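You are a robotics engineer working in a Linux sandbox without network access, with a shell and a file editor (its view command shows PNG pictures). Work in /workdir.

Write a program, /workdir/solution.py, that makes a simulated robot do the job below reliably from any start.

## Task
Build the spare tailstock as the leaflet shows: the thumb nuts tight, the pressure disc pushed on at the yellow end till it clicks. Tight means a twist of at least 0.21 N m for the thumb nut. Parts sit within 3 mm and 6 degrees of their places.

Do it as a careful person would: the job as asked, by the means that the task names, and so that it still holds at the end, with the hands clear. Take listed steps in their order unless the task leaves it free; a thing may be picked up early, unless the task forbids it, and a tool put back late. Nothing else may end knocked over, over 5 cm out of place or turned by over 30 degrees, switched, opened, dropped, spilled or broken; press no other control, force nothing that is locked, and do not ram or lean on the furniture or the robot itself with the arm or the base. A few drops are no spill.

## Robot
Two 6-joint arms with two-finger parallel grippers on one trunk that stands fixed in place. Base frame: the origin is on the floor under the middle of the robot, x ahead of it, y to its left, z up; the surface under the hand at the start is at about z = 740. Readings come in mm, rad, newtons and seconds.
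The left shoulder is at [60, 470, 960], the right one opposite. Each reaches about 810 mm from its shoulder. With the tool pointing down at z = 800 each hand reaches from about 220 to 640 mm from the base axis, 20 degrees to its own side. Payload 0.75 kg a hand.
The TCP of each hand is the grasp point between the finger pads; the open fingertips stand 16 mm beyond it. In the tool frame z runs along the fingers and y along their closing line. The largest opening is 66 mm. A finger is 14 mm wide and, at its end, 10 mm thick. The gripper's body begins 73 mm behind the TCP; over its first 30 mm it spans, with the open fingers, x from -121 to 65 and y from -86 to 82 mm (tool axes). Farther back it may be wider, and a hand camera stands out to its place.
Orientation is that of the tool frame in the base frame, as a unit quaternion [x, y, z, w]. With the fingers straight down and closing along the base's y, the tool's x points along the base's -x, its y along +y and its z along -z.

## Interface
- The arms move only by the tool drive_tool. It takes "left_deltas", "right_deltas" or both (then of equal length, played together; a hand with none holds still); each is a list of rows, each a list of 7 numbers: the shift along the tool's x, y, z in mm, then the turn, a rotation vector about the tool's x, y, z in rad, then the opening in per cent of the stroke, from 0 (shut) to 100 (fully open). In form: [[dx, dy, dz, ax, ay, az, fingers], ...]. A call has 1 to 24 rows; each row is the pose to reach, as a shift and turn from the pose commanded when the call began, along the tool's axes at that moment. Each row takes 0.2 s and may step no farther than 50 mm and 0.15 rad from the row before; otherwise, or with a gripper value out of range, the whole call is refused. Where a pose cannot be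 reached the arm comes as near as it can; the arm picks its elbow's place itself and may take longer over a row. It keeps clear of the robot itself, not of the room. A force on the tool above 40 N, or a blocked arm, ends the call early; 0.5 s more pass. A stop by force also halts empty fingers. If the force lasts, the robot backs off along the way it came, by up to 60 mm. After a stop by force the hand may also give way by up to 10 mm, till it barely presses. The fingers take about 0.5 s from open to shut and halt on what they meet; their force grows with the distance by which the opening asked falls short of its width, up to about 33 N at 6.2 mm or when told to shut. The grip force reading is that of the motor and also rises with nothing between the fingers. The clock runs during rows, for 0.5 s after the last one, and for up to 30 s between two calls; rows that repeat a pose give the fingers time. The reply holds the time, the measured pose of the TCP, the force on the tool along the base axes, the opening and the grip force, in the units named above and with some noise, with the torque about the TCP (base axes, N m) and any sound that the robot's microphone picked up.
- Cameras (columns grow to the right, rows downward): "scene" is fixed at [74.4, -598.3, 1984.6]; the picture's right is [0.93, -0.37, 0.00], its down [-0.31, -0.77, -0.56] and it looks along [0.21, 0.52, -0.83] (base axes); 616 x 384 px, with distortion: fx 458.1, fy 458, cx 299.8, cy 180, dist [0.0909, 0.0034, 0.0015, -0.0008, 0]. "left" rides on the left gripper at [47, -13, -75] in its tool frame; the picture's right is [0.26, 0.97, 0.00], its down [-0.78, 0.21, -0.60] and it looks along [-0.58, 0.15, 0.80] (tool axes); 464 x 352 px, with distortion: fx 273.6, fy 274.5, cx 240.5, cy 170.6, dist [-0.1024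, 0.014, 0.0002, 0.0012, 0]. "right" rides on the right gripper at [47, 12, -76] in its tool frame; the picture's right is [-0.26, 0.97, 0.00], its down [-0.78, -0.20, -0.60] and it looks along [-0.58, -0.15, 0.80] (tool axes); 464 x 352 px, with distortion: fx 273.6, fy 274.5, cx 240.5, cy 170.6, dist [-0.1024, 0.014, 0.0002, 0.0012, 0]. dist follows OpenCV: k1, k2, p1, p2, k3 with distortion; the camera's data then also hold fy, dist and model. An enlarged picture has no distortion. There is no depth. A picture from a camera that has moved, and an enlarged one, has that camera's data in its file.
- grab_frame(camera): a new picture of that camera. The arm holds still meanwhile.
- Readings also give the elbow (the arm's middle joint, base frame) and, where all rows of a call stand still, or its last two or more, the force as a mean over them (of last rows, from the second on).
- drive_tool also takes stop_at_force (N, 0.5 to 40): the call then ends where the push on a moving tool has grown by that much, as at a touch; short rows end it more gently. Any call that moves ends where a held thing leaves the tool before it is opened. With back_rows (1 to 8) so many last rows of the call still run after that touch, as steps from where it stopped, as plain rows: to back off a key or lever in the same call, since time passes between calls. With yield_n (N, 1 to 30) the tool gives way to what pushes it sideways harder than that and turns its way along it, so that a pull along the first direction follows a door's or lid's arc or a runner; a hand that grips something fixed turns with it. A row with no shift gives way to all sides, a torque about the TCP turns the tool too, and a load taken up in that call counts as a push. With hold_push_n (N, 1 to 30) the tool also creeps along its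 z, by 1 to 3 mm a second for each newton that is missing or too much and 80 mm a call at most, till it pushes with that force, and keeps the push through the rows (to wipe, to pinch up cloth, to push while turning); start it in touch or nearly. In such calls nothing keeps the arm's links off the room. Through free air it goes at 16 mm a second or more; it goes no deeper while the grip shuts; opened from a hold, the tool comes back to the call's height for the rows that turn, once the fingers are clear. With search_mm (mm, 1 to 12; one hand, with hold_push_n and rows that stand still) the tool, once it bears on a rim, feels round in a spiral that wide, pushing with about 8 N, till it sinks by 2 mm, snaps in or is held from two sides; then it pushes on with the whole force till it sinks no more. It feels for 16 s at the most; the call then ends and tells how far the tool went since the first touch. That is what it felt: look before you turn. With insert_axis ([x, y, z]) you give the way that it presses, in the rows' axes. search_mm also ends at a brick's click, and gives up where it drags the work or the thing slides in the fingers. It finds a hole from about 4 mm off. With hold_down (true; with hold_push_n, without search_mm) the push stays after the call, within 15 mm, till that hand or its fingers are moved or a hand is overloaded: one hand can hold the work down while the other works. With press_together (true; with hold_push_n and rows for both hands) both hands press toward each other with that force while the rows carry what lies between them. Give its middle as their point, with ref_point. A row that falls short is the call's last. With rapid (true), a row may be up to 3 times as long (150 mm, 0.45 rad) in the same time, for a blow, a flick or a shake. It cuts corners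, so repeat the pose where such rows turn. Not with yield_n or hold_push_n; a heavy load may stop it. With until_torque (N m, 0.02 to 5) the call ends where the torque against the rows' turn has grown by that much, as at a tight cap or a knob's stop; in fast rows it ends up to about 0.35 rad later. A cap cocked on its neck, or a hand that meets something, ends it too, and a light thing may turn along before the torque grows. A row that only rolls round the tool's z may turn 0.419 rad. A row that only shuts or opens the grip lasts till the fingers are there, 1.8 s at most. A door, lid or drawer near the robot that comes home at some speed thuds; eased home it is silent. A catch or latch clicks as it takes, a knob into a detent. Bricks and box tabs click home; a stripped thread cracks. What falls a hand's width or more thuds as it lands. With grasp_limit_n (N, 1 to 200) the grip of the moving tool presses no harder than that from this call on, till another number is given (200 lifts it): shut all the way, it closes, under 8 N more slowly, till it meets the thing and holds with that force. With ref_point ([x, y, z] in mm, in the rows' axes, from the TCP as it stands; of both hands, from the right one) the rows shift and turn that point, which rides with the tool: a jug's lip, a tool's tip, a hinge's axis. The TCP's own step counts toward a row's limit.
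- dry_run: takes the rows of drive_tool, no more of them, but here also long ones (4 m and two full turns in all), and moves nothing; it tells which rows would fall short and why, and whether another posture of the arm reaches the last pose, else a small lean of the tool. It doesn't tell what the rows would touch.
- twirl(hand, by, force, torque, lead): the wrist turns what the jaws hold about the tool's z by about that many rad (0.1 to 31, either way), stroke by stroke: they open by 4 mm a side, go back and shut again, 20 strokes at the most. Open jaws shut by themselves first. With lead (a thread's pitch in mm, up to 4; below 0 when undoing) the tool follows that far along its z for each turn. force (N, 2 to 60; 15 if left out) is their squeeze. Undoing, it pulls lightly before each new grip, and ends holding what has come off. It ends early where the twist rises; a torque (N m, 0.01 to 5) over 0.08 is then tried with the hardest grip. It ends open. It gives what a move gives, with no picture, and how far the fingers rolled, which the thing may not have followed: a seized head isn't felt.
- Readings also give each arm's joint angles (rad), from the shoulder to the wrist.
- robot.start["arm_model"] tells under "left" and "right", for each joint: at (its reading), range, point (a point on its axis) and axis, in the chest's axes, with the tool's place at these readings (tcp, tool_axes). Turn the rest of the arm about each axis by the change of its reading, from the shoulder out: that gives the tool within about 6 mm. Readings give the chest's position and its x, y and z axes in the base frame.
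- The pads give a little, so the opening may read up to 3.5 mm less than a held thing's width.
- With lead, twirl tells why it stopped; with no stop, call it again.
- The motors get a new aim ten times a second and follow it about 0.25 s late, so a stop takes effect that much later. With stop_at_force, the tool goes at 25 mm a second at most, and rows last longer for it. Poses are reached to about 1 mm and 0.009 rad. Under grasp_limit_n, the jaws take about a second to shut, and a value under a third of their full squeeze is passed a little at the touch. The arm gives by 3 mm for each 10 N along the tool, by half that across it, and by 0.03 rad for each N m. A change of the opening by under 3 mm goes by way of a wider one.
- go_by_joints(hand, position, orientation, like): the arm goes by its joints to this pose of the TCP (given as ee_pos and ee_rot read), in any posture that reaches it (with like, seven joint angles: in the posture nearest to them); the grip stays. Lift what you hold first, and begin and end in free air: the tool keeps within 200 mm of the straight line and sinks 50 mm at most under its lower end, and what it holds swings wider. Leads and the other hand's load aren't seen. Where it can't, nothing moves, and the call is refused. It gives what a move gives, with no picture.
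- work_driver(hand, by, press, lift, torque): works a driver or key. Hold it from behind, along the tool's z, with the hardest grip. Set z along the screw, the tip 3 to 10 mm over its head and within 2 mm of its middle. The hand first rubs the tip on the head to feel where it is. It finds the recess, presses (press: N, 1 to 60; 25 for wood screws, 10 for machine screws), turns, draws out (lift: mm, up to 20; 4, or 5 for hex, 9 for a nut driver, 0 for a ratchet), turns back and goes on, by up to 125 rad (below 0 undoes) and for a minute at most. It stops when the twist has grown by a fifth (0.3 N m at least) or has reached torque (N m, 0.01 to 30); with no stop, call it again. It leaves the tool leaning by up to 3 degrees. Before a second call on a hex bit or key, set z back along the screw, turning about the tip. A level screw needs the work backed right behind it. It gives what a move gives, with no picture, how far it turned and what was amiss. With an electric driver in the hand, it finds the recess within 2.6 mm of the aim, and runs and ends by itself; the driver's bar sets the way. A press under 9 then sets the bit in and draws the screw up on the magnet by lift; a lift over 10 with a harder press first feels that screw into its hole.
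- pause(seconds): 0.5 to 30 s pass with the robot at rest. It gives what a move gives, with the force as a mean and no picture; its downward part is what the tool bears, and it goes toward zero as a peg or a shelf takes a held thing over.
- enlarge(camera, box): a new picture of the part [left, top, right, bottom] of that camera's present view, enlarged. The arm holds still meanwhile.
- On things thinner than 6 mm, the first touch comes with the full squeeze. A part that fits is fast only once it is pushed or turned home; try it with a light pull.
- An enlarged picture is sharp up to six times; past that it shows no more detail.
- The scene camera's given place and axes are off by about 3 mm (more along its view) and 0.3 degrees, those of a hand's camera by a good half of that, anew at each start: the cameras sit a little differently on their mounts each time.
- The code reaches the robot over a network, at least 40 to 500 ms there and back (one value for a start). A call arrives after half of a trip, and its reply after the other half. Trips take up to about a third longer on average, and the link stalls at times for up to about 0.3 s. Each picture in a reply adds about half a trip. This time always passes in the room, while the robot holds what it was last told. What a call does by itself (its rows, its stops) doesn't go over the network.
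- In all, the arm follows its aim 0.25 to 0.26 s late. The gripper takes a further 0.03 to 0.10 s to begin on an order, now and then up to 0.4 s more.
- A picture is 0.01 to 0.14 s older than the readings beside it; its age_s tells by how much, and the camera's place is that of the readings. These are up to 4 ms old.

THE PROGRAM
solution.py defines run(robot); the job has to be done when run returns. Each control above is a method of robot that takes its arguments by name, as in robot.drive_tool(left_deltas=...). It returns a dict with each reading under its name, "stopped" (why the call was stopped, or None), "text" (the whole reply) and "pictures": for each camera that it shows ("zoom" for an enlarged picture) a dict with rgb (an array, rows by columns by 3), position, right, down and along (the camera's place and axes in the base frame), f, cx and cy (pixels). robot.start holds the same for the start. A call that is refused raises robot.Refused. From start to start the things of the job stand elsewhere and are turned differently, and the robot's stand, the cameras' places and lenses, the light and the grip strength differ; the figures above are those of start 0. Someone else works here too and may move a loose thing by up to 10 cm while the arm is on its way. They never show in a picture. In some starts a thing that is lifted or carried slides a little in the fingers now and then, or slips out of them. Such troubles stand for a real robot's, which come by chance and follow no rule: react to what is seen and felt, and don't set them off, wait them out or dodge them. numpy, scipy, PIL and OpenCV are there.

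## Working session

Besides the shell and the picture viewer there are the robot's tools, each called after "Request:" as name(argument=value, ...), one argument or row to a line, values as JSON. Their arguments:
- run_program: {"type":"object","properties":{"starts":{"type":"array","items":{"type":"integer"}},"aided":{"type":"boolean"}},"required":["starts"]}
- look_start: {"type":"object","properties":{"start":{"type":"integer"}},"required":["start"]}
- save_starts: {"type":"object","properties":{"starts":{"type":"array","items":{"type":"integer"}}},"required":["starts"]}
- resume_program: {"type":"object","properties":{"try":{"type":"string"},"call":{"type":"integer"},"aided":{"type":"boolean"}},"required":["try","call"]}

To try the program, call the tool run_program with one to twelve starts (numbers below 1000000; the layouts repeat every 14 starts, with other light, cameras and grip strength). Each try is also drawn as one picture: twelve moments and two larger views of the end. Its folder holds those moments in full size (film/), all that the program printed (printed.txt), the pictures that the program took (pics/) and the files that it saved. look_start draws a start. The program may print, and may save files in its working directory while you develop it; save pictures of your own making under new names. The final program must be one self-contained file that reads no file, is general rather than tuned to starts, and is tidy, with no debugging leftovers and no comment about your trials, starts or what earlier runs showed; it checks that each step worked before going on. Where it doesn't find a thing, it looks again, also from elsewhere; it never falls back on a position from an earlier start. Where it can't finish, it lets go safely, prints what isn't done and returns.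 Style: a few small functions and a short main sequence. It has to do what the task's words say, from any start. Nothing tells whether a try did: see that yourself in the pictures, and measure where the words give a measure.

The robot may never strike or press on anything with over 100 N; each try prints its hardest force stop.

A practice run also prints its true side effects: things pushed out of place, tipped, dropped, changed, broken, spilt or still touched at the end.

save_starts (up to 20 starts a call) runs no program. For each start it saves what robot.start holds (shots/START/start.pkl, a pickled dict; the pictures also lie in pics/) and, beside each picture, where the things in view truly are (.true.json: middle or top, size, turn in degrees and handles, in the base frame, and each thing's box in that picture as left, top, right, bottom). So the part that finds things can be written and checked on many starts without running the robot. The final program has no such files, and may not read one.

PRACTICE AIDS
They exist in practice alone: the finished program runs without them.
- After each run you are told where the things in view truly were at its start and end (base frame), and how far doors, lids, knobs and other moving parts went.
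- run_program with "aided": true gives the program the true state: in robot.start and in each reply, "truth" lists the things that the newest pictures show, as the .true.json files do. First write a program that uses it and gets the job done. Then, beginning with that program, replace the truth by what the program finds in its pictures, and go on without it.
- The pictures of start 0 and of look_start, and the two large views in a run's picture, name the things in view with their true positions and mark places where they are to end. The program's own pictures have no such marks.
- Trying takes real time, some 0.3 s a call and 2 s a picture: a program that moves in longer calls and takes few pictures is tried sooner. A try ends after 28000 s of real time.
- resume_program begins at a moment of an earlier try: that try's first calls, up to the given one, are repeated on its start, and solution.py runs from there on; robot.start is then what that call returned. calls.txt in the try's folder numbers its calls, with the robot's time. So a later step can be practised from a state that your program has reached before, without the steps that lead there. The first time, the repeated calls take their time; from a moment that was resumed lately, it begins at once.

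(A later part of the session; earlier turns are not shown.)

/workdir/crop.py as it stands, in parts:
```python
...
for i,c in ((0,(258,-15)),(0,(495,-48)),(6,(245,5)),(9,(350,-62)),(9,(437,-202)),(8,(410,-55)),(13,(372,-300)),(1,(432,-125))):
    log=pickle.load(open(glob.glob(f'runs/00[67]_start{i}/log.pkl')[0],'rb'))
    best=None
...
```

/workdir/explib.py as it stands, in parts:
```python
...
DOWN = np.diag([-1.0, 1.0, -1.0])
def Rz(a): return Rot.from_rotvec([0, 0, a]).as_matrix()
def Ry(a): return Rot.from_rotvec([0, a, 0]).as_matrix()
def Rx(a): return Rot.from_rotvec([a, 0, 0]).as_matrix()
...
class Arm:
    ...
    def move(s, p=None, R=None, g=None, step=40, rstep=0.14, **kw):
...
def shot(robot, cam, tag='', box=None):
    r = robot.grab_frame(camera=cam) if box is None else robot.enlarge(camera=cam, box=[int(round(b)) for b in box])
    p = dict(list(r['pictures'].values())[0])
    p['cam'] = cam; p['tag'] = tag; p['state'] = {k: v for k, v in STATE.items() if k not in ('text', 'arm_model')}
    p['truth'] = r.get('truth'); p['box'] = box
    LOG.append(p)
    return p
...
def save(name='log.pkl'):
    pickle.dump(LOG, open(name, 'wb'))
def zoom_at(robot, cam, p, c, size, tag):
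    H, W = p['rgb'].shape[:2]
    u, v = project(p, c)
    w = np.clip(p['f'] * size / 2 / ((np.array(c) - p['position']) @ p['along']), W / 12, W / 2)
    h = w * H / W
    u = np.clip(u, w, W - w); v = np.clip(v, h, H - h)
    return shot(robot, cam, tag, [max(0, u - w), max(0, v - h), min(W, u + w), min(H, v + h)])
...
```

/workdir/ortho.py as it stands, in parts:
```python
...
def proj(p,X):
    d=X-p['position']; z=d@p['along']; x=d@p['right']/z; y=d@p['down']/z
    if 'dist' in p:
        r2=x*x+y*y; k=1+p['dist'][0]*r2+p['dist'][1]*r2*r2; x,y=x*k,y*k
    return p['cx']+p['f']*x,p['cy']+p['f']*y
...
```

View /workdir/tmp/a.png

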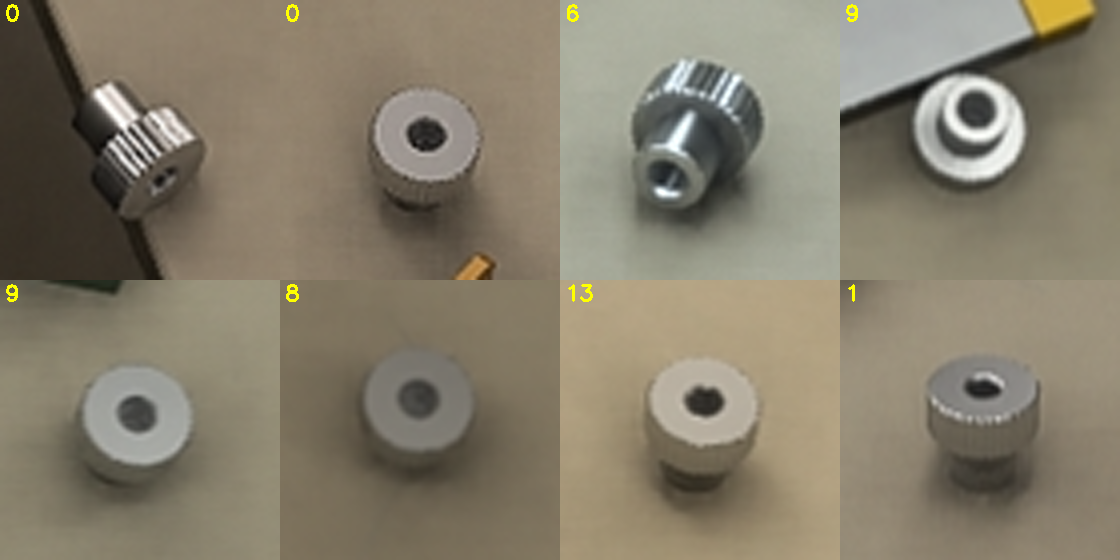

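```bash
mkdir -p /workdir/src && cd /workdir && cat > src/a_geom.py <<'EOF'
import cv2
import numpy as np
from scipy.spatial import ConvexHull
from scipy.spatial.transform import Rotation

# ------------------------------------------------------------------ poses and solids

X, Y, Z = np.eye(3)


def pose(shift=(0, 0, 0), turn=(0, 0, 0)):
    """A 4 x 4 pose from a shift (mm) and a rotation vector (rad)."""
    T = np.eye(4)
    T[:3, :3] = cv2.Rodrigues(np.array(turn, float))[0]
    T[:3, 3] = shift
    return T


def turned(axis, angle):
    return pose(turn=np.multiply(axis, angle))


def shifted(T, shift):
    return pose(shift) @ T


def inv(T):
    out = np.eye(4)
    out[:3, :3] = T[:3, :3].T
    out[:3, 3] = -T[:3, :3].T @ T[:3, 3]
    return out


def apply(T, points):
    return np.asarray(points) @ T[:3, :3].T + T[:3, 3]


def twist(T):
    """Shift and rotation vector of a pose, as six numbers."""
    return np.r_[T[:3, 3], Rotation.from_matrix(T[:3, :3]).as_rotvec()]


def norm(v, axis=-1):
    return np.linalg.norm(v, axis=axis)


def unit(v):
    return v / np.maximum(np.linalg.norm(v, axis=-1, keepdims=True), 1e-9)


def box(xs, ys, zs):
    return np.array([(x, y, z) for x in xs for y in ys for z in zs], float)


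def prism(outline, ys):
    """A convex outline of (x, z) points, drawn out along y."""
    return np.array([(x, y, z) for x, z in outline for y in ys], float)


def lathe(profile, axis=2, at=(0, 0, 0), sides=24):
    """A convex profile of (radius, height) points, spun round the y or z axis."""
    a = np.arange(sides) * 2 * np.pi / sides
    grow = 2 / (1 + np.cos(np.pi / sides))
    points = np.array([(grow * r * c, grow * r * s, h) for r, h in profile for c, s in zip(np.cos(a), np.sin(a))])
    return (points if axis == 2 else points[:, [0, 2, 1]]) + at


def both_sides(points, axis=0):
    return [points, points * (1 - 2 * np.eye(3)[axis])]


class Solid:
    """A union of convex pieces; each piece is given as (points, paint)."""

    def __init__(self, pieces):
        self.pieces = pieces
        self.vertices = np.vstack([points for points, _ in pieces])
        self.paints = np.array([paint for _, paint in pieces])
        planes, edges, normals, base = [], [], [], 0
        for points, _ in pieces:
            hull = ConvexHull(points)
            faces = hull.equations
            planes.append(faces[np.unique(faces.round(4) + 0.0, axis=0, return_index=True)[1]])
            for i, around in enumerate(hull.neighbors):
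                for k, j in enumerate(around):
                    if j > i and faces[i, :3] @ faces[j, :3] < 0.99999:
                        edges.append(base + np.delete(hull.simplices[i], k))
                        normals.append(faces[[i, j], :3])
            base += len(points)
        self.planes = np.vstack(planes).astype(np.float32)
        self.owner = np.repeat(np.arange(len(planes)), [len(p) for p in planes])
        self.starts = np.flatnonzero(np.diff(self.owner, prepend=-1))
        self.edges, self.normals = np.array(edges), np.array(normals)
        self.sharp = np.sum(self.normals[:, 0] * self.normals[:, 1], 1) < 0.88
        self.centre = (self.vertices.min(0) + self.vertices.max(0)) / 2
        self.radius = norm(self.vertices - self.centre).max()

    def cast(self, eye, rays):
        """Distance, face normal and paint where unit rays from the eye first meet the solid."""
        depth, normal, paint = np.full(len(rays), 1e6), np.zeros((len(rays), 3)), np.full(len(rays), -1)
        near = np.flatnonzero(norm(np.cross(rays, self.centre - eye)) < self.radius)
        if len(near):
            slope = self.planes[:, :3] @ rays[near].T.astype(np.float32) + np.float32(1e-12)
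            t = -(self.planes[:, :3] @ eye + self.planes[:, 3]).astype(np.float32)[:, None] / slope
            entries = np.where(slope < 0, t, np.float32(-1e9))
            entry = np.maximum.reduceat(entries, self.starts)
            leave = np.minimum.reduceat(np.where(slope < 0, np.float32(1e9), t), self.starts)
            entry[(entry > leave) | (entry < 0)] = 1e6
            piece = entry.argmin(0)
            depth[near] = entry.min(0)
            normal[near] = self.planes[np.where(self.owner[:, None] == piece, entries, -2e9).argmax(0), :3]
            paint[near] = self.paints[piece]
        return depth, normal, np.where(depth < 1e6, paint, -1)

    def outline(self, eye, step):
        """Points along the creases and contours that face the eye, as (edge's ends, share of the way)."""
        a, b = self.vertices[self.edges[:, 0]], self.vertices[self.edges[:, 1]]
        front = np.einsum('ijk,ik->ij', self.normals, eye - a) > 0
        shown = np.flatnonzero((front[:, 0] != front[:, 1]) | (self.sharp & front.any(1)))
        ends = np.cumsum(norm(np.cross(b[shown] - a[shown], unit(a[shown] - eye))))
        along = np.arange(step / 2, ends[-1], step)
        which = np.searchsorted(ends, along)
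        lengths = np.diff(ends, prepend=0)[which]
        return self.edges[shown[which]], (1 - (ends[which] - along) / lengths)[:, None]

    def clearance(self, points):
        """Roughly how far each point lies outside the solid."""
        heights = self.planes[:, :3] @ points.T.astype(np.float32) + self.planes[:, 3:]
        return np.maximum.reduceat(heights, self.starts).min(0)
EOF
cat > dev_models.py <<'EOF'
from src.a_geom import *
GREEN, BRASS, STEEL, DARK, YELLOW, WOOD, GREY = range(7)
def hole(x, y, z, r): return (lathe([(r, z - 2), (r, z + 0.02)], at=(x, y, 0), sides=16), DARK)
def m_plate(d):
    P = [(box((-d['w'], d['w']), (d['ys'], d['yb']), (0, d['h'])), STEEL), (box((-d['w'], d['w']), (d['yf'], d['ys']), (0, d['h'] + .01)), YELLOW)]
    for x in (-d['sx'], d['sx']):
        for y in (-d['sy'], d['sy']):
            P.append((lathe([(d['r'], 5), (d['r'], d['top'] - d['ch']), (d['r'] - d['ch'], d['top'])], at=(x, y, 0), sides=16), GREY))
    for x in (-d['bx'], d['bx']):
        P.append((lathe([(d['br'], 5), (d['br'], d['bt'])], at=(x, d['by'], 0), sides=16), GREY))
    return P
D_plate = dict(w=80, ys=-87, yb=103, yf=-103, h=14, sx=44, sy=52, r=4, top=88, ch=1, bx=62, by=90, br=7, bt=20)
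def m_block(d):
    ys = (-d['w'], d['w'])
    P = [(prism([(-d['l'], 0), (d['l'], 0), (d['l'], d['f0']), (d['t0'], d['f1']), (-d['t0'], d['f1']), (-d['l'], d['f0'])], ys), GREEN),
         (box((-d['p'] - 1, d['p'] + 1), ys, (5, d['pf'])), GREEN)]
    for s in both_sides(prism([(d['p'], 5), (d['t0'], 5), (d['t0'], d['f1']), (d['t1'], d['h']), (d['p'] + d['cx'], d['h']), (d['p'], d['h'] - d['cz'])], ys)): P.append((s, GREEN))
    return P + [hole(s * d['sx'], 0, d['h'], d['r']) for s in (1, -1)]
D_block = dict(w=14, l=70, f0=12, f1=16, t0=60, t1=58, h=42, p=17.3, pf=25, cx=2, cz=3, sx=44, r=5)
def m_shell(d):
    P = []
    n = 8
    a = np.linspace(0, np.pi, n + 1)
    bore = [(d['r'] * np.cos(t), d['h'] - d['r'] * np.sin(t)) for t in a]
    for ys, half, z0, cx, cz in (((-d['yi'] - .5, d['yi'] + .5), d['b'], d['z0'], 0.6, 0.6), ((d['yi'], d['yo']), d['f'], 0, d['cx'], d['cz']), ((-d['yo'], -d['yi']), d['f'], 0, d['cx'], d['cz'])):
        for s in both_sides(prism([(d['r'], z0), (half - cx, z0), (half, z0 + cz), (half, d['h']), (d['r'], d['h'])], ys)): P.append((s, BRASS))
        for p, q in zip(bore, bore[1:]): P.append((prism([p, q, (p[0], z0), (q[0], z0)], ys), BRASS))
    return P
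D_shell = dict(r=10.2, h=21, yi=14.5, yo=18.5, b=17, f=23, z0=4, cx=4, cz=4)
def m_cap(d):
    ys = (-d['w'], d['w'])
    P = [(s, GREEN) for s in both_sides(box((d['p'], d['l']), ys, (0, d['e'])))]
    arch = [(d['ax'], d['e']), (d['ax'] * .75, d['a3']), (d['ax'] * .5, d['a2']), (d['ax'] * .25, d['a1']), (0, d['a0'])]
    for s in both_sides(prism([(d['p'], d['e'] - 2), (d['ax'], d['e'] - 2)] + arch[:2] + [(d['p'], d['pf'] + 1)], ys)): P.append((s, GREEN))
    top = [(d['ax'] * .75, d['pf'])] + arch[1:]
    P.append((prism(top + [(-x, z) for x, z in top[:-1]], ys), GREEN))
    P.append((lathe([(d['n0'], 25), (d['n0'], d['nz'])], sides=12), BRASS)); P.append((lathe([(d['n1'], 25), (d['n1'], d['nt'])], sides=12), BRASS))
    return P + [hole(s * d['sx'], 0, d['e'], d['r']) for s in (1, -1)]
D_cap = dict(w=14, l=58, e=14, p=17.3, pf=17, ax=30, a3=22, a2=26, a1=28.3, a0=29, n0=4, nz=32, n1=2.5, nt=38, sx=44, r=5)
def m_nut(d):
    return [(lathe([(d['r'], 0), (d['r'], 26.9 - 5)]), GREY), (lathe([(d['R'], d['z']), (d['R'], d['h'])]), STEEL), hole(0, 0, d['h'], d['ht']),
            (lathe([(d['hb'], -.02), (d['hb'], 2)], sides=16), DARK)]
D_nut = dict(r=8, R=13.6, z=14, h=27, ht=4.5, hb=4.5)
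def m_spindle(d):
    L = lambda pr, m: (lathe(pr, axis=1), m)
    return [L([(d['r0'] - 1, d['y0']), (d['r0'], d['y0'] + 1), (d['r0'], d['y1'] + 3)], STEEL), L([(d['r'], d['y1']), (d['r'], d['y2'])], STEEL),
            L([(d['R'] - d['c'], d['a0']), (d['R'], d['a0'] + d['c']), (d['R'], d['a1'] - d['c']), (d['R'] - d['c'], d['a1'])], DARK),
            L([(d['R'] - d['c'], d['b0']), (d['R'], d['b0'] + d['c']), (d['R'], d['b1'] - d['c']), (d['R'] - d['c'], d['b1'])], DARK)]
D_spindle = dict(r0=8, r=10, R=15, c=.7, y0=-92, y1=-75, y2=92, a0=-3, a1=4, b0=44, b1=51)
def m_disc(d):
    L = lambda pr, m: (lathe(pr, axis=1, sides=32), m)
    return [L([(d['R'], d['y0']), (d['R'], d['y1'])], GREY), L([(d['r'], d['y1'] - 3), (d['r'], d['y2'])], GREY), L([(d['rb'], d['y2'] - 2), (d['rb'], d['y2'] + .02)], DARK),
            L([(d['rd'], d['y0'] + 2), (d['rd'], d['y0'] - .3), (d['rd'] * .5, d['yd'])], STEEL)]
D_disc = dict(R=28, r=17, rb=8.3, rd=15, y0=-14, y1=-2, y2=17.5, yd=-17.5)
EOF
cat > dev_fit.py <<'EOF'
import pickle, glob
from dev_models import *
class Pic:
    def __init__(s, p):
        rgb = np.asarray(p['rgb'], np.uint8); s.raw = p
        s.f = np.array([p['f'], p.get('fy', p['f'])]); s.c = np.array([p['cx'], p['cy']]) - OFF
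        s.valid = np.ones(rgb.shape[:2], np.uint8)
        if 'dist' in p:
            K = np.array([[s.f[0], 0, s.c[0]], [0, s.f[1], s.c[1]], [0, 0, 1]])
            rgb = cv2.undistort(rgb, K, np.array(p['dist'], float))
        s.rgb = rgb; s.img = cv2.GaussianBlur(np.sqrt(rgb.astype(np.float32) / 255), (0, 0), 0.6)
        s.T = np.eye(4); s.T[:3] = np.c_[p['right'], p['down'], p['along'], p['position']]
        u, _, vt = np.linalg.svd(s.T[:3, :3]); s.T[:3, :3] = u @ vt
        s.H, s.W = rgb.shape[:2]
        s.black = cv2.dilate(cv2.morphologyEx((rgb.max(2) < 48).astype(np.uint8), cv2.MORPH_OPEN, np.ones((13, 13))), np.ones((7, 7)))
    def px(s, P): return P[..., :2] / P[..., 2:] * s.f + s.c
OFF = 0.5
def visible(pic, solid, T, others=(), step_px=4):
    eye = inv(T)[:3, 3]; dist = norm(eye - solid.centre)
    ends, t = solid.outline(eye, step_px * dist / pic.f[0])
    a, b = solid.vertices[ends[:, 0]], solid.vertices[ends[:, 1]]
    P = apply(T, a + (b - a) * t); D = (b - a) @ T[:3, :3].T
    uv = pic.px(P); ok = (P[:, 2] > 10) & (uv > 3).all(1) & (uv < [pic.W - 4, pic.H - 4]).all(1)
    ends, t, P, D, uv = ends[ok], t[ok], P[ok], D[ok], uv[ok]
    side = unit(np.cross(P, D)); rays = unit(np.vstack([P + 0.08 * side, P - 0.08 * side]))
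    dep, nor, pai = np.full(len(rays), 1e6), np.zeros((len(rays), 3)), np.full(len(rays), -1)
    for S, U in [(solid, T), *others]:
        d, n, p = S.cast(inv(U)[:3, 3], rays @ U[:3, :3]); m = d < dep
        dep[m], nor[m], pai[m] = d[m], n[m] @ U[:3, :3].T, p[m]
    dep, nor, pai = dep.reshape(2, -1), nor.reshape(2, -1, 3), pai.reshape(2, -1)
    r = norm(P)
    ok = (dep.max(0) > r - 0.6) & (dep.min(0) > r - 4) & (dep.min(0) < r + 4) & ((abs(dep[0] - dep[1]) > 2) | (np.sum(nor[0] * nor[1], 1) < 0.88) | (pai[0] != pai[1]))
    ok &= pic.black[uv[:, 1].astype(int), uv[:, 0].astype(int)] == 0
    return ends[ok], t[ok], uv[ok], unit(side[ok, :2])
def profiles(pic, uv, n, R):
    s = np.arange(-R - 1, R + 1.1, 0.5, dtype=np.float32); tan = n[:, ::-1] * [1, -1]
    acc = 0
    for k in (-1.2, 0, 1.2):
        g = (uv[:, None] + s[None, :, None] * n[:, None] + k * tan[:, None]).astype(np.float32)
        acc = acc + cv2.remap(pic.img, g[..., 0], g[..., 1], cv2.INTER_CUBIC, borderMode=cv2.BORDER_REPLICATE) / 3
    return s[2:-2], norm(acc[:, 3:-1] - acc[:, 1:-3])
def pull(s, g, at, sigma, floor=0.012):
    peak = np.zeros_like(g); m = (g[:, 1:-1] > g[:, :-2]) & (g[:, 1:-1] >= g[:, 2:]); peak[:, 1:-1] = m * g[:, 1:-1]
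    loc = np.tile(s, (len(g), 1)); loc[:, 1:-1] += m * 0.25 * (g[:, 2:] - g[:, :-2]) / np.maximum(2 * g[:, 1:-1] - g[:, 2:] - g[:, :-2], 1e-6)
    w = peak ** 2 / (peak ** 2 + 0.05 ** 2) * np.exp(-0.5 * ((loc - at[:, None]) / sigma) ** 2)
    tot = w.sum(1)
    return (w * loc).sum(1) / (tot + 1e-9), tot / (tot + 0.15)
def coarse(pic, solid, T, R=40):
    """best image shift + small spin, returned as corrected T"""
    gx, gy = cv2.Sobel(pic.img, -1, 1, 0) / 8, cv2.Sobel(pic.img, -1, 0, 1) / 8
    ends, t, uv, n = visible(pic, solid, T, step_px=6)
    th = np.arange(8) * np.pi / 8
    G = np.stack([norm(gx * np.cos(a) + gy * np.sin(a)) for a in th]); G = G / (G + 0.03); G = G - G.mean(0) * 0.8
    G = np.stack([cv2.GaussianBlur(g, (0, 0), 1.5) for g in G]); G = np.pad(G, ((0, 0), (2 * R, 2 * R), (2 * R, 2 * R)))
    best = (-1e9,); c = uv.mean(0)
    for spin in np.arange(-.08, .081, .02):
        for sc in (.94, .97, 1, 1.03, 1.06):
            M = sc * np.array([[np.cos(spin), -np.sin(spin)], [np.sin(spin), np.cos(spin)]])
            q = np.round((uv - c) @ M.T + c).astype(int) + 2 * R; k = np.round((np.arctan2(n[:, 1], n[:, 0]) + spin) / np.pi * 8).astype(int) % 8
            acc = np.zeros((2 * R + 1, 2 * R + 1), np.float32)
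            for (u, v), j in zip(q, k): acc += G[j, v - R:v + R + 1, u - R:u + R + 1]
            j = np.unravel_index(acc.argmax(), acc.shape)
            if acc.max() > best[0]: best = (acc.max(), spin, sc, np.array([j[1] - R, j[0] - R]))
    _, spin, sc, sh = best
    z = apply(T, solid.centre)[2]; C = np.r_[(c - pic.c) / pic.f, 1] * z; C2 = np.r_[(c + sh - pic.c) / pic.f, 1] * z / sc
    return pose(C2) @ turned(unit(C), spin) @ pose(-C) @ T
def draw(pic, items, scale=1):
    im = cv2.resize(pic.rgb, None, fx=scale, fy=scale, interpolation=cv2.INTER_CUBIC).copy()
    for i, (solid, T) in enumerate(items):
        for u, v in visible(pic, solid, T, items[:i] + items[i + 1:], step_px=3)[2]:
            cv2.circle(im, (int(round(((u + .5) * scale - .5) * 16)), int(round(((v + .5) * scale - .5) * 16))), 8, (255, 0, 0), -1, cv2.LINE_AA, 4)
    return im
def tile(ims, cols, out='tmp/a.png'):
    h = max(i.shape[0] for i in ims); w = max(i.shape[1] for i in ims)
    W = np.zeros((h * ((len(ims) + cols - 1) // cols), w * cols, 3), np.uint8)
    for k, im in enumerate(ims): W[k // cols * h:k // cols * h + im.shape[0], k % cols * w:k % cols * w + im.shape[1]] = im
    cv2.imwrite(out, W[..., ::-1])
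def bundle(model, dims, fixed, views, sigmas=(6, 4, 3, 2, 1.5, 1, 1, .8, .8), dim_sigma=2.0, pose_sigma=(10, .08)):
    """views: list of [pic, T_cam_obj]; refines T's and dims"""
    d = dict(dims); names = [k for k in d if k not in fixed]; nd = len(names)
    T0 = [T.copy() for _, T in views]
    for it, sg in enumerate(sigmas):
        S = Solid(model(d)); V = S.vertices
        dV = [(np.vstack([p for p, _ in model({**d, k: d[k] + .01})]) - V) / .01 for k in names]
        rows = []
        for i, (pic, T) in enumerate(views):
            ends, t, uv, n = visible(pic, S, T)
            at = lambda V: V[ends[:, 0]] * (1 - t) + V[ends[:, 1]] * t
            P = at(V); J = np.zeros((len(P), nd + 6 * len(views)))
            for k in range(nd): J[:, k] = np.sum((pic.px(apply(T, P + .01 * at(dV[k]))) - uv) * n, 1) / .01
            for k in range(6):
                e = np.eye(6)[k] * 1e-4; J[:, nd + 6 * i + k] = np.sum((pic.px(apply(T @ pose(e[:3], e[3:]), P)) - uv) * n, 1) / 1e-4
            rows.append((J, *profiles(pic, uv, n, int(3 * sg + 2))))
        prior = np.r_[np.full(nd, 1 / (dim_sigma if it else .01) ** 2), np.tile(np.repeat(1 / np.square(pose_sigma), 3), len(views))]
        off = np.r_[[d[k] - dims[k] for k in names], np.concatenate([twist(inv(A) @ T) for A, (_, T) in zip(T0, views)])]
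        x = np.zeros(len(prior))
        for _ in range(8):
            A, b, res = np.diag(prior), -prior * off, []
            for J, s, g in rows:
                m, w = pull(s, g, J @ x, sg); A = A + (J.T * w) @ J / 4; b = b + J.T @ (w * m) / 4
                res.append((np.sqrt(np.sum(w * (m - J @ x) ** 2) / w.sum()), w.mean()))
            x = np.linalg.solve(A, b)
        for k, nme in enumerate(names): d[nme] += x[k]
        for i, v in enumerate(views): v[1] = v[1] @ pose(x[nd + 6 * i:nd + 6 * i + 3], x[nd + 6 * i + 3:nd + 6 * i + 6])
    sd = np.sqrt(np.diag(np.linalg.inv(A)))
    print('rms,w', np.round(res, 2).tolist())
    print({k: (round(float(d[k]), 2), round(float(sd[i]), 2)) for i, k in enumerate(names)})
    return d
def load(path): return pickle.load(open(glob.glob(path + '/log.pkl')[0], 'rb'))
EOF
cat > t1.py <<'EOF'
from dev_fit import *
log = load('runs/005_start3')
rad = np.radians
ims=[]
def go(model, dims, fixed, idx, W, show):
    S = Solid(model(dims)); views = []
    for i in idx:
        pic = Pic(log[i]); views.append([pic, coarse(pic, S, inv(pic.T) @ (W[i] if isinstance(W, dict) else W), 60)])
    d = bundle(model, dims, fixed, views)
    S = Solid(model(d))
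    for k in show: ims.append(draw(views[k][0], [(S, views[k][1])]))
    return d, views
go(m_block, D_block, ['l'], [17, 19, 21, 23], pose([415, 509, 740], Z * rad(168 - 90)), [0, 2, 3])
W = {i: pose([520, 502, 740], Z * rad(-89 - 90)) for i in (9, 11, 13, 15)}
W.update({i: pose([432, -196, 761], Z * rad(-113 - 90)) @ turned(Y, np.pi) for i in (51, 53, 55)})
go(m_shell, D_shell, ['f'], list(W), W, [1, 2, 5])
go(m_cap, D_cap, ['l'], [43, 45, 47, 49], pose([540, -206, 740], Z * rad(-150 - 90)), [0, 2, 3])
tile(ims, 3)
EOF
time python3 t1.py
```

```text
rms,w [[0.21, 0.81], [0.29, 0.8], [0.28, 0.82], [0.26, 0.82]]
{'w': (13.74, 0.05), 'f0': (11.23, 0.4), 'f1': (15.46, 0.56), 't0': (60.12, 0.26), 't1': (58.07, 0.16), 'h': (41.83, 0.26), 'p': (18.35, 0.1), 'pf': (19.67, 0.23), 'cx': (1.77, 0.13), 'cz': (2.56, 0.24), 'sx': (45.2, 0.23), 'r': (4.86, 0.14)}
rms,w [[0.29, 0.85], [0.49, 0.81], [0.42, 0.79], [0.3, 0.84], [0.52, 0.7], [0.34, 0.72], [0.5, 0.26]]
{'r': (10.67, 0.02), 'h': (20.81, 0.09), 'yi': (14.68, 0.04), 'yo': (18.61, 0.04), 'b': (17.16, 0.03), 'z0': (3.68, 0.11), 'cx': (3.83, 0.1), 'cz': (3.87, 0.12)}
rms,w [[0.28, 0.58], [0.32, 0.54], [0.42, 0.61], [0.37, 0.65]]
{'w': (13.94, 0.06), 'e': (13.66, 0.36), 'p': (17.98, 0.37), 'pf': (12.58, 0.55), 'ax': (30.05, 0.11), 'a3': (23.62, 0.47), 'a2': (26.71, 0.47), 'a1': (28.96, 0.49), 'a0': (29.61, 0.55), 'n0': (3.45, 0.14), 'nz': (32.27, 0.53), 'n1': (2.26, 0.11), 'nt': (37.43, 0.51), 'sx': (45.0, 0.27), 'r': (4.42, 0.17)}
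real	0m11.240s
user	0m13.487s
sys	0m1.077s
```

View /workdir/tmp/a.png

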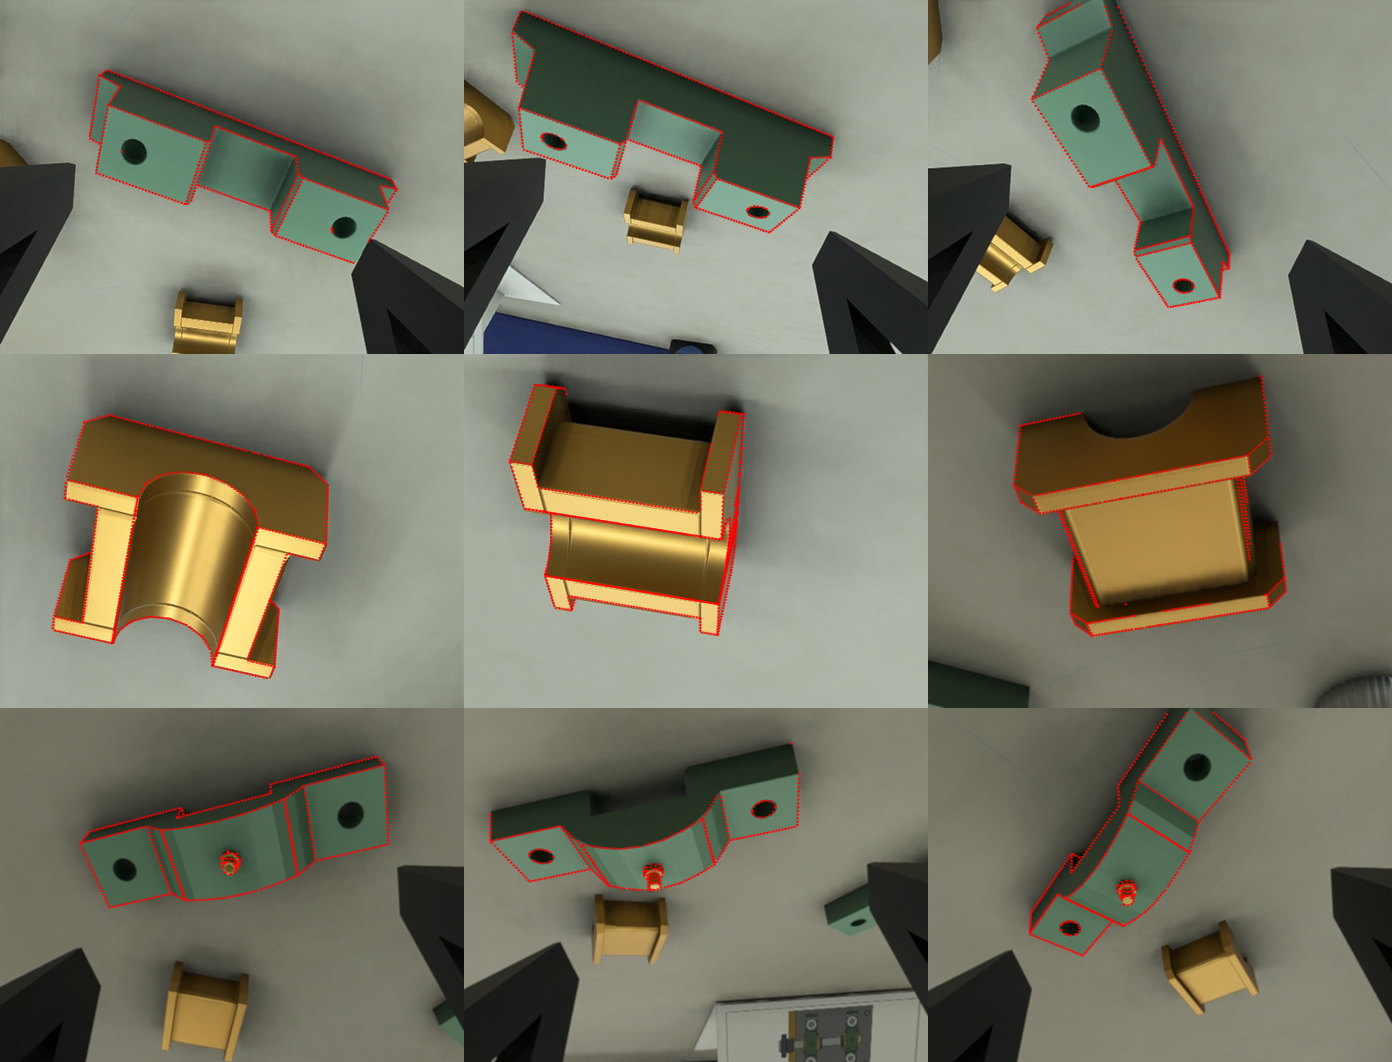

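```bash
cd /workdir; sed -i 's/(rgb.max(2) < 48).astype(np.uint8), cv2.MORPH_OPEN, np.ones((13, 13))/(rgb.max(2) < 48).astype(np.uint8), cv2.MORPH_OPEN, np.ones((25, 25))/' dev_fit.py
cat > t2.py <<'EOF'
from dev_fit import *
import json
from PIL import Image
log = load('runs/005_start3')
def frompng(f):
    p = json.load(open(f + '.json')); p['rgb'] = np.array(Image.open(f + '.png').convert('RGB')); return p
rad = np.radians
ims=[]
def go(model, dims, fixed, items, show, **k):
    S = Solid(model(dims)); views = []
    for p, W in items:
        pic = Pic(p); views.append([pic, coarse(pic, S, inv(pic.T) @ W, 60)])
    d = bundle(model, dims, fixed, views, **k)
    S = Solid(model(d))
    for k in show: ims.append(draw(views[k][0], [(S, views[k][1])]))
    for (p, W), (pic, T) in zip(items, views): print(np.round(twist(pic.T @ T) * [1,1,1,57.3,57.3,57.3], 1))
    return d, views
if __name__ == '__main__':
    W = pose([440, 145, 740]); D_plate['sx'] = 45
    go(m_plate, D_plate, ['sx'], [(log[i], W) for i in range(30, 37)] + [(frompng('runs/003_start4/pics/006_zoom'), pose([440, 195, 740]))], [0, 2, 3, 5, 7], sigmas=(8,8,6,6,4,4,3,2,1.5,1,1,.8), dim_sigma=4)
    tile(ims, 3)
EOF
time python3 t2.py
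```

```text
rms,w [[0.3, 0.76], [0.29, 0.7], [0.33, 0.67], [0.34, 0.72], [0.33, 0.64], [0.32, 0.74], [0.27, 0.76], [0.27, 0.75]]
{'w': (79.79, 0.2), 'ys': (-88.16, 0.34), 'yb': (100.12, 0.37), 'yf': (-104.41, 0.39), 'h': (0.61, 0.33), 'sy': (50.11, 0.17), 'r': (3.67, 0.07), 'top': (88.95, 0.88), 'ch': (2.98, 0.55), 'bx': (62.87, 0.29), 'by': (86.91, 0.38), 'br': (4.51, 0.18), 'bt': (19.76, 0.76)}
[449.5 153.7 754.6   2.4  -2.4  -2.6]
[449.  161.3 750.5   2.7  -1.9  -1.4]
[446.6 153.7 751.8   1.9  -3.1  -2.7]
[449.2 155.4 754.3   3.   -2.8  -2.4]
[449.2 143.6 760.9   1.9  -2.6  -3. ]
[454.2 157.3 755.3   2.3  -3.1  -1.9]
[449.8 153.6 754.1   2.2  -2.7  -2.3]
[ 4.407e+02  2.037e+02  7.517e+02 -1.000e-01 -2.000e-01  1.000e-01]
real	0m5.553s
user	0m6.607s
sys	0m0.783s
```

View /workdir/tmp/a.png

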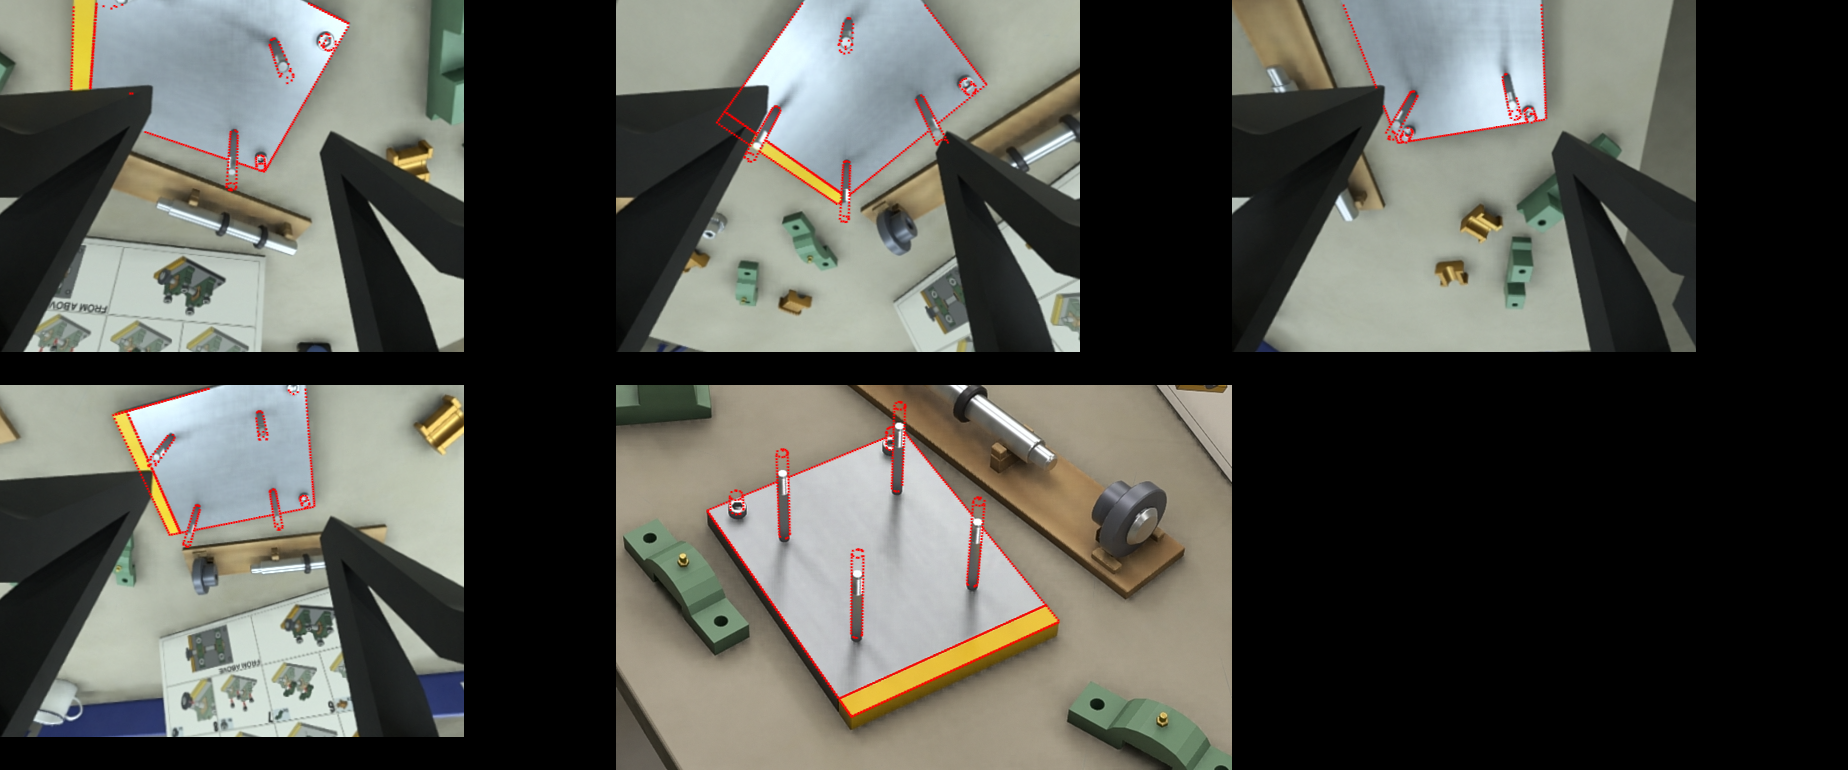

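```bash
cd /workdir; cat > t3.py <<'EOF'
from t2 import *
np.set_printoptions(suppress=True)
W = pose([440, 145, 740]); D_plate.update(sx=45, sy=50, w=80, ys=-88, yb=100, yf=-104, h=15, top=84, bx=63, by=87, bt=22, br=6.5, ch=.8)
go(m_plate, D_plate, ['sx'], [(log[i], W) for i in range(30, 37)] + [(frompng('runs/003_start4/pics/006_zoom'), pose([440, 203, 740])), (frompng('runs/004_start3/pics/055_zoom'), W)], [2, 7, 8], sigmas=(4,4,3,3,2,2,1.5,1,1,.8), dim_sigma=1.5)
W = pose([601, 240, 773], Z * rad(-4))
go(m_spindle, D_spindle, ['y0', 'y2'], [(log[i], W) for i in (25, 27, 29)] + [(frompng('runs/004_start3/pics/'+f+'_zoom'), W) for f in ('049', '013')], [1, 3, 4], sigmas=(8,8,6,4,4,3,3,2,2,1.5,1,1,.8), dim_sigma=3)
W = pose([589, 79, 777], Z * rad(-2))
go(m_disc, D_disc, ['R'], [(log[i], W) for i in (65, 67, 69)] + [(frompng('runs/004_start3/pics/'+f+'_zoom'), W) for f in ('018', )] + [(frompng('runs/003_start4/pics/006_zoom'), pose([605,145,777], Z*rad(-15)))], [0, 1,3, 4], sigmas=(8,8,6,4,4,3,3,2,2,1.5,1,1,.8), dim_sigma=3)
A = pose([428, -101, 767], X * np.pi); B = pose([362, -327, 740])
go(m_nut, D_nut, ['h'], [(log[57], A), (log[59], A), (log[61], B), (log[63], B)], [1, 3], sigmas=(8,8,6,4,4,3,3,2,2,1.5,1,1,.8), dim_sigma=3)
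tile([i[:385, 50:550] if i.shape[1]>500 else i for i in ims], 3)
EOF
time python3 t3.py
```

```text
rms,w [[0.22, 0.83], [0.23, 0.74], [0.25, 0.73], [0.25, 0.81], [0.26, 0.74], [0.36, 0.79], [0.26, 0.82], [0.24, 0.85], [0.37, 0.82]]
{'w': (79.61, 0.15), 'ys': (-87.46, 0.25), 'yb': (99.95, 0.29), 'yf': (-103.65, 0.28), 'h': (15.15, 0.36), 'sy': (50.09, 0.1), 'r': (3.72, 0.05), 'top': (81.44, 0.49), 'ch': (0.78, 0.1), 'bx': (62.06, 0.2), 'by': (86.56, 0.31), 'br': (5.0, 0.13), 'bt': (21.05, 0.55)}
[449.8 154.  741.2   2.2  -2.2  -2.6]
[449.3 161.8 737.4   2.3  -2.2  -1.5]
[447.  154.1 739.1   2.3  -2.3  -2.6]
[449.9 155.9 740.9   2.7  -2.3  -2.3]
[449.5 143.9 747.1   1.7  -2.7  -3.1]
[454.2 157.9 742.7   2.3  -2.2  -2.1]
[450.4 154.2 740.9   2.3  -2.3  -2.4]
[439.7 201.8 739.4   0.1  -0.2   0.1]
[450.1 154.4 741.    2.5  -2.5  -2.3]
rms,w [[0.73, 0.51], [0.44, 0.71], [0.35, 0.67], [0.38, 0.7], [0.47, 0.65]]
{'r0': (5.01, 0.18), 'r': (7.73, 0.06), 'R': (12.73, 0.23), 'c': (0.02, 0.14), 'y1': (-74.23, 0.36), 'a0': (-7.17, 0.43), 'a1': (1.21, 0.42), 'b0': (46.8, 0.39), 'b1': (46.9, 0.38)}
[604.5 236.7 767.3  -2.2  -0.1   0.8]
[608.3 223.8 768.8   5.5  -0.3  -4.3]
[602.4 241.7 767.1   3.1  -0.7  -7. ]
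[604.8 238.4 763.    7.2   0.6  -4.6]
[669.5 202.  690.3  -5.9  -1.8  -9. ]/workdir/dev_fit.py:55: RuntimeWarning: Mean of empty slice.
  best = (-1e9,); c = uv.mean(0)
numpy/_core/_methods.py:136: RuntimeWarning: invalid value encountered in divide
  ret = um.true_divide(
Traceback (most recent call last):
  File "/workdir/t3.py", line 8, in <module>
    go(m_disc, D_disc, ['R'], [(log[i], W) for i in (65, 67, 69)] + [(frompng('runs/004_start3/pics/'+f+'_zoom'), W) for f in ('018', )] + [(frompng('runs/003_start4/pics/006_zoom'), pose([605,145,777], Z*rad(-15)))], [0, 1,3, 4], sigmas=(8,8,6,4,4,3,3,2,2,1.5,1,1,.8), dim_sigma=3)
    ~~^^^^^^^^^^^^^^^^^^^^^^^^^^^^^^^^^^^^^^^^^^^^^^^^^^^^^^^^^^^^^^^^^^^^^^^^^^^^^^^^^^^^^^^^^^^^^^^^^^^^^^^^^^^^^^^^^^^^^^^^^^^^^^^^^^^^^^^^^^^^^^^^^^^^^^^^^^^^^^^^^^^^^^^^^^^^^^^^^^^^^^^^^^^^^^^^^^^^^^^^^^^^^^^^^^^^^^^^^^^^^^^^^^^^^^^^^^^^^^^^^^^^^^^^^^^^^^^^^^^^^^^^^^^^^^^^^^^^
  File "/workdir/t2.py", line 13, in go
    d = bundle(model, dims, fixed, views, **k)
  File "/workdir/dev_fit.py", line 87, in bundle
    ends, t, uv, n = visible(pic, S, T)
                     ~~~~~~~^^^^^^^^^^^
  File "/workdir/dev_fit.py", line 20, in visible
    ends, t = solid.outline(eye, step_px * dist / pic.f[0])
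              ~~~~~~~~~~~~~^^^^^^^^^^^^^^^^^^^^^^^^^^^^^^^^
  File "/workdir/src/a_geom.py", line 121, in outline
    along = np.arange(step / 2, ends[-1], step)
                                ~~~~^^^^
IndexError: index -1 is out of bounds for axis 0 with size 0

real	0m10.398s
user	0m11.070s
sys	0m1.338s
```

View /workdir/tmp/a.png

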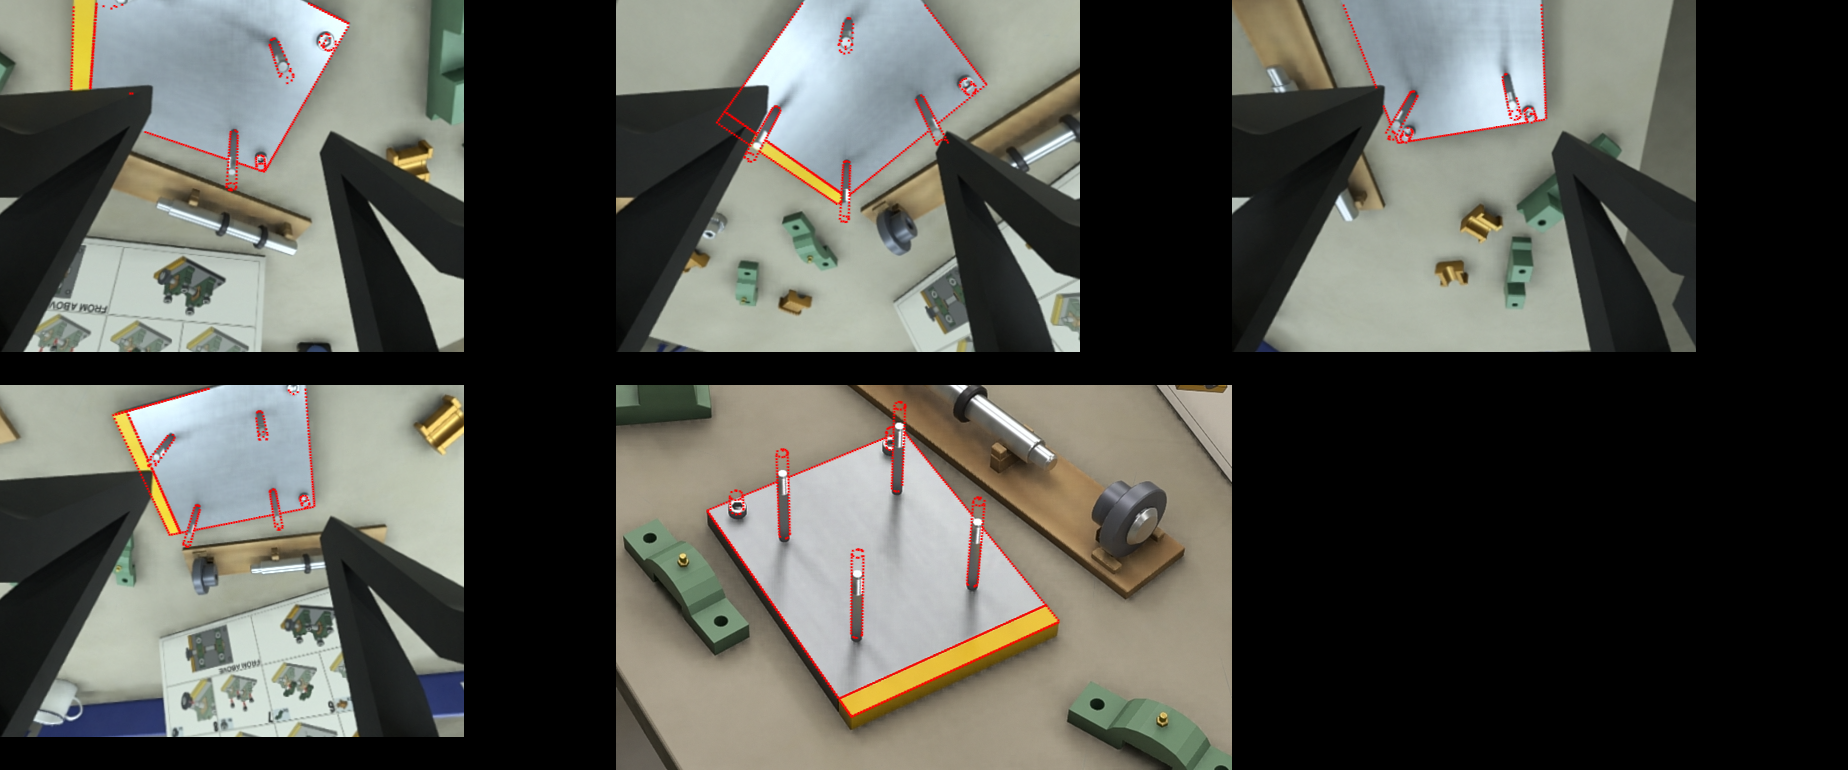

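```bash
cd /workdir; cat >> explib.py <<'EOF'
def reach(A, p, R):
    w = np.array(p) - 199.7 * R[:, 2]
    return np.linalg.norm(w - [60, 470 if A.side == 'left' else -470, 960])
def unit(v): return v / np.linalg.norm(v)
def aim(A, c, yaw, pitch, roll, dist, ray=-0.3):
    Rt = Rz(yaw) @ DOWN @ Ry(pitch) @ Rx(roll)
    sg = 1 if A.side == 'left' else -1
    ray = np.array([ray, -ray * .26 * sg, np.sqrt(1 - ray * ray)])
    return np.array(c) - Rt @ ray * dist - Rt @ np.array([47, -13 * sg, -75.]), Rt
EOF
cat > exp.py <<'EOF'
def run(robot):
    L, R = Arm(robot, 'left'), Arm(robot, 'right')
    rng = np.random.default_rng(1)
    C = np.array([385, -10, 765.])
    def snap(A, tag):
        p = shot(robot, A.side, tag); p['cmd'] = (A.p.copy(), A.R.copy())
    try:
        L.move([300, 470, 1050], DOWN); R.move([300, -470, 1050], DOWN)
        sc = shot(robot, 'scene', 'parked')
        zoom_at(robot, 'scene', sc, C, 330, 'plate')
        for A, sg in ((L, 1), (R, -1)):
            n = 0
            while n < 24:
                p, Rt = aim(A, C, -sg * 0.8 + rng.uniform(-1.3, 1.3), rng.uniform(-0.7, 0.25), rng.uniform(-0.5, 0.5), rng.uniform(230, 380))
                if reach(A, p, Rt) > 580 or p[2] < 890 or p[0] > 470: continue
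                n += 1
                A.move(p, Rt); snap(A, 'pose')
            p, Rt = aim(A, C + [0, sg * 20, 0], 0, -0.1, 0, 250)
            print(p, reach(A, p, Rt))
            A.move(p, Rt)
            for ax in range(3):
                for s in (1, -1):
                    A.move(p + s * 15 * np.eye(3)[ax], Rt); A.move(p, Rt); snap(A, f'hyst {ax} {s}')
            for ax in range(3):
                for s in (1, -1):
                    A.move(p, Rot.from_rotvec(s * .1 * np.eye(3)[ax]).as_matrix() @ Rt); A.move(p, Rt); snap(A, f'hystr {ax} {s}')
            if sg == 1:
              for ax in range(3):
                for k in (1, 2, 3, 4, 5, 6, 7, 8, 7, 6, 5, 4, 3, 2, 1, 0):
                    r = A.move(p + k * 1.0 * np.eye(3)[ax], Rt)
                    print(ax, k, np.round(np.array(r[A.side + '_ee_pos']) - p, 1), r[A.side + '_wrist_force'], r[A.side + '_joint angles'])
            A.move([300, sg * 470, 1050], DOWN)
    finally:
        save()
EOF
cat explib.py exp.py > solution.py
```

```text
(no output)
```

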